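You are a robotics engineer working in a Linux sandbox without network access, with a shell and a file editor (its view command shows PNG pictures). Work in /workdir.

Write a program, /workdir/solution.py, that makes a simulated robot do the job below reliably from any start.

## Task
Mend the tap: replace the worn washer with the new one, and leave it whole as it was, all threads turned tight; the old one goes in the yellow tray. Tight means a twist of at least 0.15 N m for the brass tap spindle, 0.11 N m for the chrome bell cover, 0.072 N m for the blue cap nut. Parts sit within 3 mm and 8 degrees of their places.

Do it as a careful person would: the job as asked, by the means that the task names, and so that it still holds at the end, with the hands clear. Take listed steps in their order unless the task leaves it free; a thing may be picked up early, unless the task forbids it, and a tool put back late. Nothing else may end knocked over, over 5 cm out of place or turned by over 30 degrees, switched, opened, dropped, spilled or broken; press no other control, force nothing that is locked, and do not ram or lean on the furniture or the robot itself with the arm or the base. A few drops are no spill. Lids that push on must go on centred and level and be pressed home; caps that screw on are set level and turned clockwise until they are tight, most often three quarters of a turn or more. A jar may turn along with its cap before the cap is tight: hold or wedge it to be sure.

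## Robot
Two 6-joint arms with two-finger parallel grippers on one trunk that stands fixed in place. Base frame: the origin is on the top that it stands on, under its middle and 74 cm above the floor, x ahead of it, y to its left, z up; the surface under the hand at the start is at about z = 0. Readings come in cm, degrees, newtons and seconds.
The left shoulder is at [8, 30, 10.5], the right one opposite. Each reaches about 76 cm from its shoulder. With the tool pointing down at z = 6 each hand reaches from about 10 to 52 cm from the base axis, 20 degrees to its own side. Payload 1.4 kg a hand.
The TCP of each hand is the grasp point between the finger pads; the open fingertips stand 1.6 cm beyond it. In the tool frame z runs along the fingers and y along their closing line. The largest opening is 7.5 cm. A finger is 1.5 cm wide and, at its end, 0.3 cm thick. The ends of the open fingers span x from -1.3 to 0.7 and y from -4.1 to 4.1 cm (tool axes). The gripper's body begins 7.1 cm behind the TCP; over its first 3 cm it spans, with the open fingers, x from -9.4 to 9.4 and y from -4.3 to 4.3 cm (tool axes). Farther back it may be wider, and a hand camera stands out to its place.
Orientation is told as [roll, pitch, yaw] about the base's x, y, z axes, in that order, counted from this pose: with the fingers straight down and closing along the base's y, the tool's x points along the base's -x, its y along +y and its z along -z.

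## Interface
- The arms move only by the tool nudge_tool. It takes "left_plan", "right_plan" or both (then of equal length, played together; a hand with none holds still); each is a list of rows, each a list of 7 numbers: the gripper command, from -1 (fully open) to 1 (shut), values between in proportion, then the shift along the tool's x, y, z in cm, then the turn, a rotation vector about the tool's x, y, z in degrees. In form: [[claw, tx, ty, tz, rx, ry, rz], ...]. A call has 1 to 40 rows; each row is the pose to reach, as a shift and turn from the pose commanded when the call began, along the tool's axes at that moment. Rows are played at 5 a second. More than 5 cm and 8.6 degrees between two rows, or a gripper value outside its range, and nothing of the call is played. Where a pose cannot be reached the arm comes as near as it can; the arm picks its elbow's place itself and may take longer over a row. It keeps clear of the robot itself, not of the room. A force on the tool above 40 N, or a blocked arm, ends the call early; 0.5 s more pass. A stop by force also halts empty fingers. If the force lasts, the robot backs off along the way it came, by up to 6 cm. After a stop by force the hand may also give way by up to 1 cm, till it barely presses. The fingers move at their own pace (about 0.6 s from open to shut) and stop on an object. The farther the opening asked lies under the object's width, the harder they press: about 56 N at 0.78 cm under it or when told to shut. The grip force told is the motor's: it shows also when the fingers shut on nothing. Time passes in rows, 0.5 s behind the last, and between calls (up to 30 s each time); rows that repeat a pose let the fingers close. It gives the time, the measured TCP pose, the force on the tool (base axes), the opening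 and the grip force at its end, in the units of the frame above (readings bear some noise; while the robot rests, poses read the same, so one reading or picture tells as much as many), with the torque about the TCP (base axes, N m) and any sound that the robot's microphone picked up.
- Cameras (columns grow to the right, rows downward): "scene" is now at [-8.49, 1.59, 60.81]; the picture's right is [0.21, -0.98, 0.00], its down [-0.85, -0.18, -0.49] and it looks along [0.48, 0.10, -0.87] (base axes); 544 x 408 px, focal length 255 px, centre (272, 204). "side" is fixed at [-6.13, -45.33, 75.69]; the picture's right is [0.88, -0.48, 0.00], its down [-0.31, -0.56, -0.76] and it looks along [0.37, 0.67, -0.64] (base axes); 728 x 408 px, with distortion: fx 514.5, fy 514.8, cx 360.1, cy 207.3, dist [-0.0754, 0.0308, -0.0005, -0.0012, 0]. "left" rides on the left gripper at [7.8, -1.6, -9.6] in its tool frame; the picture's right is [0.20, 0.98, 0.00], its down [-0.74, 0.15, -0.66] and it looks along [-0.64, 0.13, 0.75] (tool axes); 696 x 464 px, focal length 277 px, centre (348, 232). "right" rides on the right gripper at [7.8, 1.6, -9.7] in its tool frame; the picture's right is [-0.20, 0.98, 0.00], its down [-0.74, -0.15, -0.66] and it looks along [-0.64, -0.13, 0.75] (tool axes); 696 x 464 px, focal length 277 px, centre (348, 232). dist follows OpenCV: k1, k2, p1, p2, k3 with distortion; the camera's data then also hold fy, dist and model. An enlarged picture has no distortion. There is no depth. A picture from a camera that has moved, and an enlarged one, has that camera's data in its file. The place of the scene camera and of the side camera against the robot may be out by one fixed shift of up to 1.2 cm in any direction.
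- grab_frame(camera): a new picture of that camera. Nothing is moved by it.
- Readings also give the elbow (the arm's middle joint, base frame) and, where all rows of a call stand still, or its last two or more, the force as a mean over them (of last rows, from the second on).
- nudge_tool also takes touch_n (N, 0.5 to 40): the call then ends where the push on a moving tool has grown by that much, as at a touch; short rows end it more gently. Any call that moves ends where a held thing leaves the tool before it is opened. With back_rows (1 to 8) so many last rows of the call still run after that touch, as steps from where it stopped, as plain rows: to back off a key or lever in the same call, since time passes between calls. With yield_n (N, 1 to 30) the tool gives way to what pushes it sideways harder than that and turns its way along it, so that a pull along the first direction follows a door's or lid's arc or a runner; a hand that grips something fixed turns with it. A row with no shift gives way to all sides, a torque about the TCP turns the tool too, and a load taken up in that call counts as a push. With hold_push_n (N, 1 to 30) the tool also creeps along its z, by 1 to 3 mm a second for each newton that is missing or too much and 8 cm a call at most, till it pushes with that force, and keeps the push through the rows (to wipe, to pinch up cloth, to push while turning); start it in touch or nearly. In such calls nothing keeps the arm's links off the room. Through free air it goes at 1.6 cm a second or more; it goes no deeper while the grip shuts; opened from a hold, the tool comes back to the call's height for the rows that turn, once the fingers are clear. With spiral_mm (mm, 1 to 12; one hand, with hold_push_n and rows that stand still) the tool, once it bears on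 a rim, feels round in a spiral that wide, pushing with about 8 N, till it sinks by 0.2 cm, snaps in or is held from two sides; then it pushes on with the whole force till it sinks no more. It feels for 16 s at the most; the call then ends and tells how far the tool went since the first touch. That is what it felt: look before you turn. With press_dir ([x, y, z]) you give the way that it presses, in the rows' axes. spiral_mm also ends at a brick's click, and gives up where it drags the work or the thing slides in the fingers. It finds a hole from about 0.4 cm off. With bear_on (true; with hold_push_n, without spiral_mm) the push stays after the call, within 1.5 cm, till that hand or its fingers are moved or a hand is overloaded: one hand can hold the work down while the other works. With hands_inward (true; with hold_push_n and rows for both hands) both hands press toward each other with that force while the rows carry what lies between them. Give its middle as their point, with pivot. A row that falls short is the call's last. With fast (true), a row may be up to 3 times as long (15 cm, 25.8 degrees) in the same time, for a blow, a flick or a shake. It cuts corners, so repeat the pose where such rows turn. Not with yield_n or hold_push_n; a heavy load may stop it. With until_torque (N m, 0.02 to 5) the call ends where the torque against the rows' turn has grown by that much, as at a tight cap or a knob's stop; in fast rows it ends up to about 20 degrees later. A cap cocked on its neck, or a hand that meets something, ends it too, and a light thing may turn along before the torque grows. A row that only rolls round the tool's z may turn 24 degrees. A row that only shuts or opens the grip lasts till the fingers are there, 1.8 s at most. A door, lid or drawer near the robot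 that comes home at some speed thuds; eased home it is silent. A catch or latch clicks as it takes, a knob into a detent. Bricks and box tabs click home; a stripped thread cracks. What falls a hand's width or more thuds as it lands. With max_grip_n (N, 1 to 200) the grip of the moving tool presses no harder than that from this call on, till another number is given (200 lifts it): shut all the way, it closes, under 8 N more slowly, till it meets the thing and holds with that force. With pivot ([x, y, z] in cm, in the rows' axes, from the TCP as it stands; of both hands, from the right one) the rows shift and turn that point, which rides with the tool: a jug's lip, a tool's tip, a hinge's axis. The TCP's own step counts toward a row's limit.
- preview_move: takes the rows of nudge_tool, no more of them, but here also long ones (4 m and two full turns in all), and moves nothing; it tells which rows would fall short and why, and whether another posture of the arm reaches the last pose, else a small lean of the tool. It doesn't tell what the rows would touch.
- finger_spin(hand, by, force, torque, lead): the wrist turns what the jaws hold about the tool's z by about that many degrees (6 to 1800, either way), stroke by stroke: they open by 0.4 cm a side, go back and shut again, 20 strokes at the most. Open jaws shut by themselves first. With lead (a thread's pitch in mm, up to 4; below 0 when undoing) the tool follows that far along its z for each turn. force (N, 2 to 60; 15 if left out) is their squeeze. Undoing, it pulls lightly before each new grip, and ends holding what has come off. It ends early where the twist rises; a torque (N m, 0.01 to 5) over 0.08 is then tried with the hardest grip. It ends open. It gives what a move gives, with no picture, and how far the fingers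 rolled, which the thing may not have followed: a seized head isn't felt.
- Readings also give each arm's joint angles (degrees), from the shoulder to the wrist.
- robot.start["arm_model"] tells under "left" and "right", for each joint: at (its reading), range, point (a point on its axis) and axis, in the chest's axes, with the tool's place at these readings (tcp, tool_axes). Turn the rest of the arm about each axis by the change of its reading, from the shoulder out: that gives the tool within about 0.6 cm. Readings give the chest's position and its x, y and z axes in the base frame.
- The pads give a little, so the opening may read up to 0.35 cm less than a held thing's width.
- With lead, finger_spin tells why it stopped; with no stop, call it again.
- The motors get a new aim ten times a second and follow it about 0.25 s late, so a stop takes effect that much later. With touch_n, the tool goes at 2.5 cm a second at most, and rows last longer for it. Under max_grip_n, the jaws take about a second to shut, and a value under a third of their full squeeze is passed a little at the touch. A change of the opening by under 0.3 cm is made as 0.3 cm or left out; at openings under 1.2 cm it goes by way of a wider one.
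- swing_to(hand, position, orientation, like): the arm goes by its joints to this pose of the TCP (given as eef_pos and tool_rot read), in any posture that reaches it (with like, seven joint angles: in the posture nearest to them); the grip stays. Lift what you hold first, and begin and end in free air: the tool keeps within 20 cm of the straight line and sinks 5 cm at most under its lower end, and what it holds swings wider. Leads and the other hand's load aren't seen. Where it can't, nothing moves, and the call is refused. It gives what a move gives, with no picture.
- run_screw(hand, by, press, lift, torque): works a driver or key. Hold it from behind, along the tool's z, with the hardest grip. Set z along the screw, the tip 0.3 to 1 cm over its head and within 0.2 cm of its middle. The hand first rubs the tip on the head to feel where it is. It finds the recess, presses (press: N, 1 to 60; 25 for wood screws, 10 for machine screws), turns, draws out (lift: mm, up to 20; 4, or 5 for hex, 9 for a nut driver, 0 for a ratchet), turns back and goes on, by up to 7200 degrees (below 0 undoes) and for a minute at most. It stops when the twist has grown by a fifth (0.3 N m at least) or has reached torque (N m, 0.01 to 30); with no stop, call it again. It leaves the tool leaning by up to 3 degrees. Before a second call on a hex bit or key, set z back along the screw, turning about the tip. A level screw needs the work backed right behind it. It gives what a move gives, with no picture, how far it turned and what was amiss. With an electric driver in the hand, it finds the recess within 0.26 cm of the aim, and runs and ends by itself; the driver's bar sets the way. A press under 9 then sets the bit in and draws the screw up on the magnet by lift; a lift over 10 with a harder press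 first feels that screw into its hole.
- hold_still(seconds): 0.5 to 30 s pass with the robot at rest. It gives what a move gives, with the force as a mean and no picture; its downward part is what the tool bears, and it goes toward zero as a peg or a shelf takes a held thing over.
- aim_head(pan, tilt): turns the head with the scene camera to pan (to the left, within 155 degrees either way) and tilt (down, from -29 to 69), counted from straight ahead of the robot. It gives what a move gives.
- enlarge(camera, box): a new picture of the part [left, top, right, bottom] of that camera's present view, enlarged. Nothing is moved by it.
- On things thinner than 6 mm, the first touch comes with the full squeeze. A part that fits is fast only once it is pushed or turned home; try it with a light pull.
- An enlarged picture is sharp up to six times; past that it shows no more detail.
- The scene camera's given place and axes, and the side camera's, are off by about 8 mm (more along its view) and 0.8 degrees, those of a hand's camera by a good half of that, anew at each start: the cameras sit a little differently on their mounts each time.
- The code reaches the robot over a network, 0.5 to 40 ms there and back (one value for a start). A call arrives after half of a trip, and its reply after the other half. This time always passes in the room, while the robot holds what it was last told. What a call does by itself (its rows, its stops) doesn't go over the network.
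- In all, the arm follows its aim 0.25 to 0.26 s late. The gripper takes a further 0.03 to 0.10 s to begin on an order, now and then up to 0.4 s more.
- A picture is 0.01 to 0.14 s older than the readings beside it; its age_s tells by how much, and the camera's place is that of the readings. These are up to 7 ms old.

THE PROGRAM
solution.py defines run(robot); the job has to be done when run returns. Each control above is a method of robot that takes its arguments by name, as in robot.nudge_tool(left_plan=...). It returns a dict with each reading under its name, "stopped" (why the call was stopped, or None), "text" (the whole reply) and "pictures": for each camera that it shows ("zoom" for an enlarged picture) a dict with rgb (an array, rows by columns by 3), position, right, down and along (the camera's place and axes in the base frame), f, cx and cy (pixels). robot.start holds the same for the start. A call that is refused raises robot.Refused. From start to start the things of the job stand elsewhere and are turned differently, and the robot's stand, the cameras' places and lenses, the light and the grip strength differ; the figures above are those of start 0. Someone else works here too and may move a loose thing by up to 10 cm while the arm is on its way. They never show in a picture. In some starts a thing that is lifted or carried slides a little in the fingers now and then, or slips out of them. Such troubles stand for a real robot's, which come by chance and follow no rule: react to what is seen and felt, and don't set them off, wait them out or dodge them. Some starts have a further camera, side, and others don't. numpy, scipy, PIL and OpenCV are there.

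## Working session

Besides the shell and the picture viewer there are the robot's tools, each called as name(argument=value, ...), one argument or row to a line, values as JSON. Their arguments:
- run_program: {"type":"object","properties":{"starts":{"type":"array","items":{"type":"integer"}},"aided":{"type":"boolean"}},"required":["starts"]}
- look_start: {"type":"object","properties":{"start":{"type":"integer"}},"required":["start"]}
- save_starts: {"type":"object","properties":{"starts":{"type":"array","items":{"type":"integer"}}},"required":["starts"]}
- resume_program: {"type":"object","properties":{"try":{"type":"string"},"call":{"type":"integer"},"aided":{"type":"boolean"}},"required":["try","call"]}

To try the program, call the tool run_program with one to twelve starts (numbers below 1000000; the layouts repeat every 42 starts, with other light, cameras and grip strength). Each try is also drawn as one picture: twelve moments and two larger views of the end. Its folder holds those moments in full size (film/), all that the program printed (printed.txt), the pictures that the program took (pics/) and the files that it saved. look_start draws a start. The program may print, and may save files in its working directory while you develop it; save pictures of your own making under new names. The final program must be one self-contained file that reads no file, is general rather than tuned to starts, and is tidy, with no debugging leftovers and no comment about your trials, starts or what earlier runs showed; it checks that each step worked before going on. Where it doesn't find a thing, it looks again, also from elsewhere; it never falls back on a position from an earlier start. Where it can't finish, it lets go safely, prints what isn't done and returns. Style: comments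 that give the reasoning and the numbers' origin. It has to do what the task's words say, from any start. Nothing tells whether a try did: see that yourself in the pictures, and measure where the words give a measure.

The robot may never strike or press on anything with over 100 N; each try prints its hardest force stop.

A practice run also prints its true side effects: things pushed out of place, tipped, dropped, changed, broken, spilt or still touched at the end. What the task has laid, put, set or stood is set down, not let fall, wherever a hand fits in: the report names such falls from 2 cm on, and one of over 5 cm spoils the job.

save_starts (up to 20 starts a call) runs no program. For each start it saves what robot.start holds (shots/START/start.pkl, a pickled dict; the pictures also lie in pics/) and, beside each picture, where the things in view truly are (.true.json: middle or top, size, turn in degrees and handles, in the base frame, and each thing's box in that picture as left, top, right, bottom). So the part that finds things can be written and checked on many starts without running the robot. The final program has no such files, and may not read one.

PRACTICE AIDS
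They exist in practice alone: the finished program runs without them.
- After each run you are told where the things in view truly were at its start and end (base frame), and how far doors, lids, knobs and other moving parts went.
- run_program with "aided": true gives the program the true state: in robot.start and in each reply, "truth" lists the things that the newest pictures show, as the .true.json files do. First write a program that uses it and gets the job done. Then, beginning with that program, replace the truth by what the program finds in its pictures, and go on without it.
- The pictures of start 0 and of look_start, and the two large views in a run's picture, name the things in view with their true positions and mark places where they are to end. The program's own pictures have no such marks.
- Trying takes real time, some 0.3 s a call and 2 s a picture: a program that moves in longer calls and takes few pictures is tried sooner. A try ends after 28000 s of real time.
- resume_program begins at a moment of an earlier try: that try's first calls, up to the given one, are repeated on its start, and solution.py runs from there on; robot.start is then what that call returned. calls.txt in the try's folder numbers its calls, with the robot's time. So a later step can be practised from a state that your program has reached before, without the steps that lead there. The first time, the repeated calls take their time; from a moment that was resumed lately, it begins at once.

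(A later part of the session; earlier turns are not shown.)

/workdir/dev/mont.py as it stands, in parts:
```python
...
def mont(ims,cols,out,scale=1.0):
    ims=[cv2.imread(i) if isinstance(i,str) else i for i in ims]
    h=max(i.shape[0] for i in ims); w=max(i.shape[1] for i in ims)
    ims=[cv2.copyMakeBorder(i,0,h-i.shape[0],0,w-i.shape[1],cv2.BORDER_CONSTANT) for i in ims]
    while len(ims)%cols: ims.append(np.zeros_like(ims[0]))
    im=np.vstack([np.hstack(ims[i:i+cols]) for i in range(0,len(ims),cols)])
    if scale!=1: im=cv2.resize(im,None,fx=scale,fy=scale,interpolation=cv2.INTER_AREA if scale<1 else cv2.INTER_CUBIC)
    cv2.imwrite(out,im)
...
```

View /workdir/v/a.png

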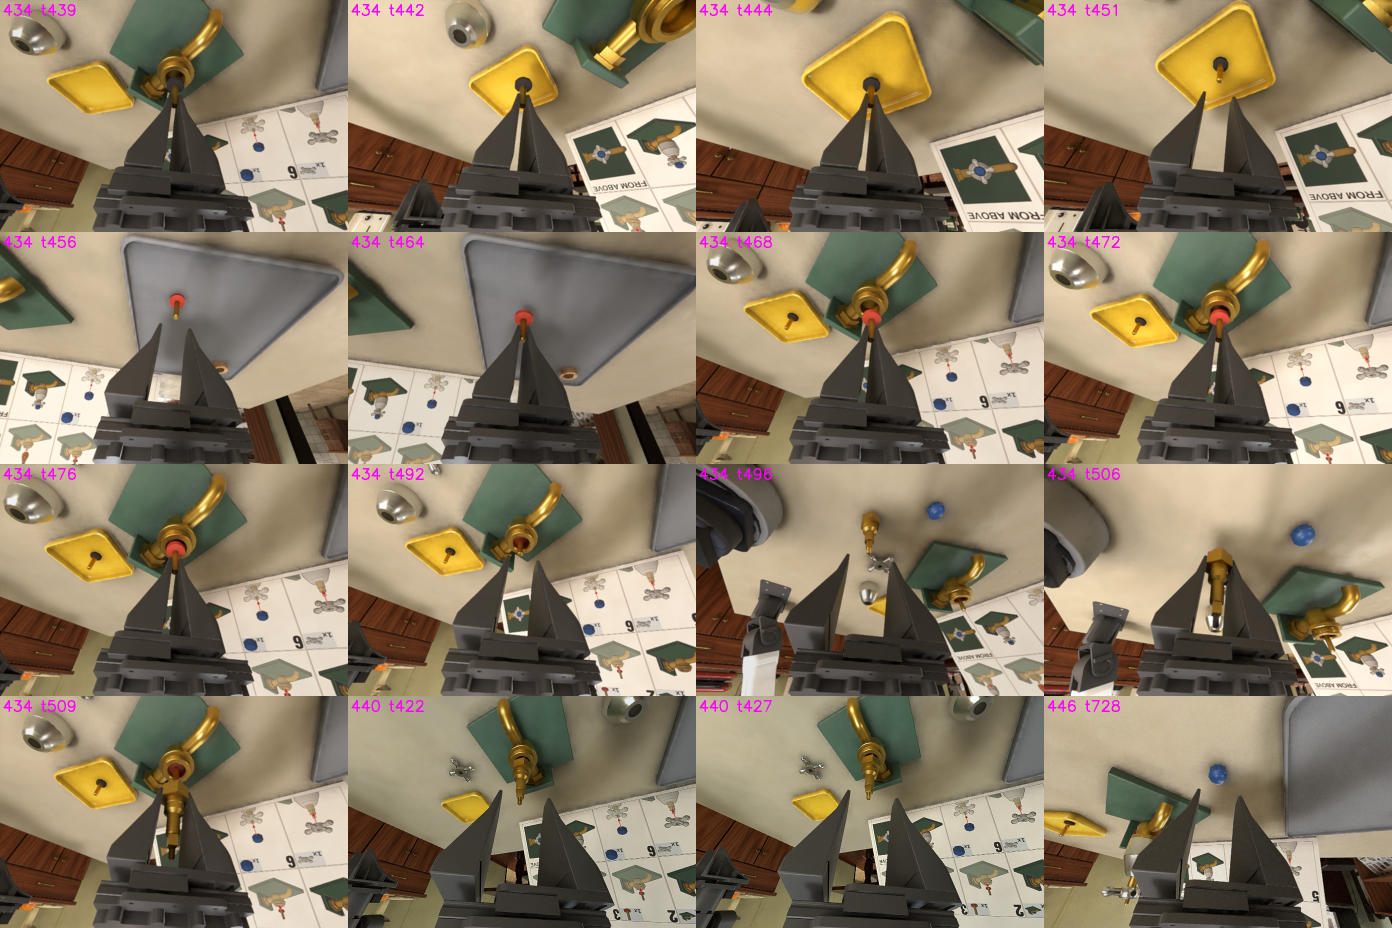

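```bash
cd /workdir; python3 - <<'EOF'
import glob,os,sys,cv2
sys.path.insert(0,'dev'); from mont import mont
run='runs/053_start434'
sh=[c for c in (l.split() for l in open(run+'/calls.txt') if l[0].isdigit()) if c[3] in('grab_frame','enlarge')]
P=sorted((f for f in glob.glob(run+'/pics/*.png') if not os.path.basename(f).startswith('000')),key=lambda f:int(os.path.basename(f).split('_')[0]))
ims=[]
for p,c in zip(P,sh):
    if 'left' in p and (280<float(c[1])<310 or float(c[1])>900):
        im=cv2.imread(p); cv2.putText(im,f't{c[1]}',(5,30),0,1,(255,0,255),2); ims.append(im)
mont(ims,4,'v/a.png',0.5)
EOF
cmp solution.py runs/053_start434/solution.py && echo "solution.py is the tried file"
```

```text
solution.py is the tried file
```

View /workdir/v/a.png

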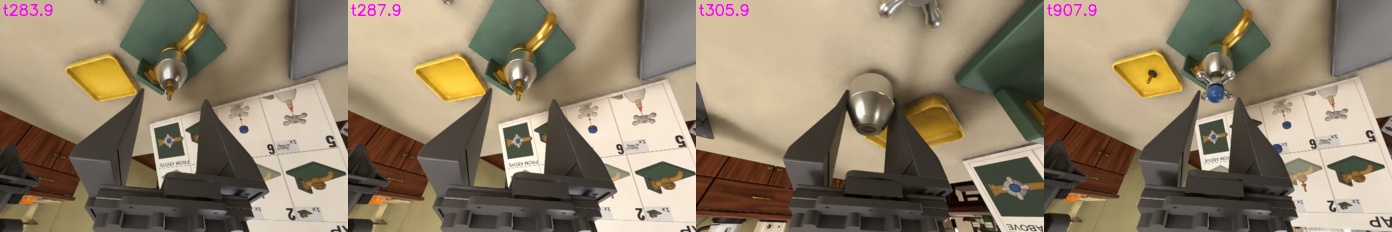

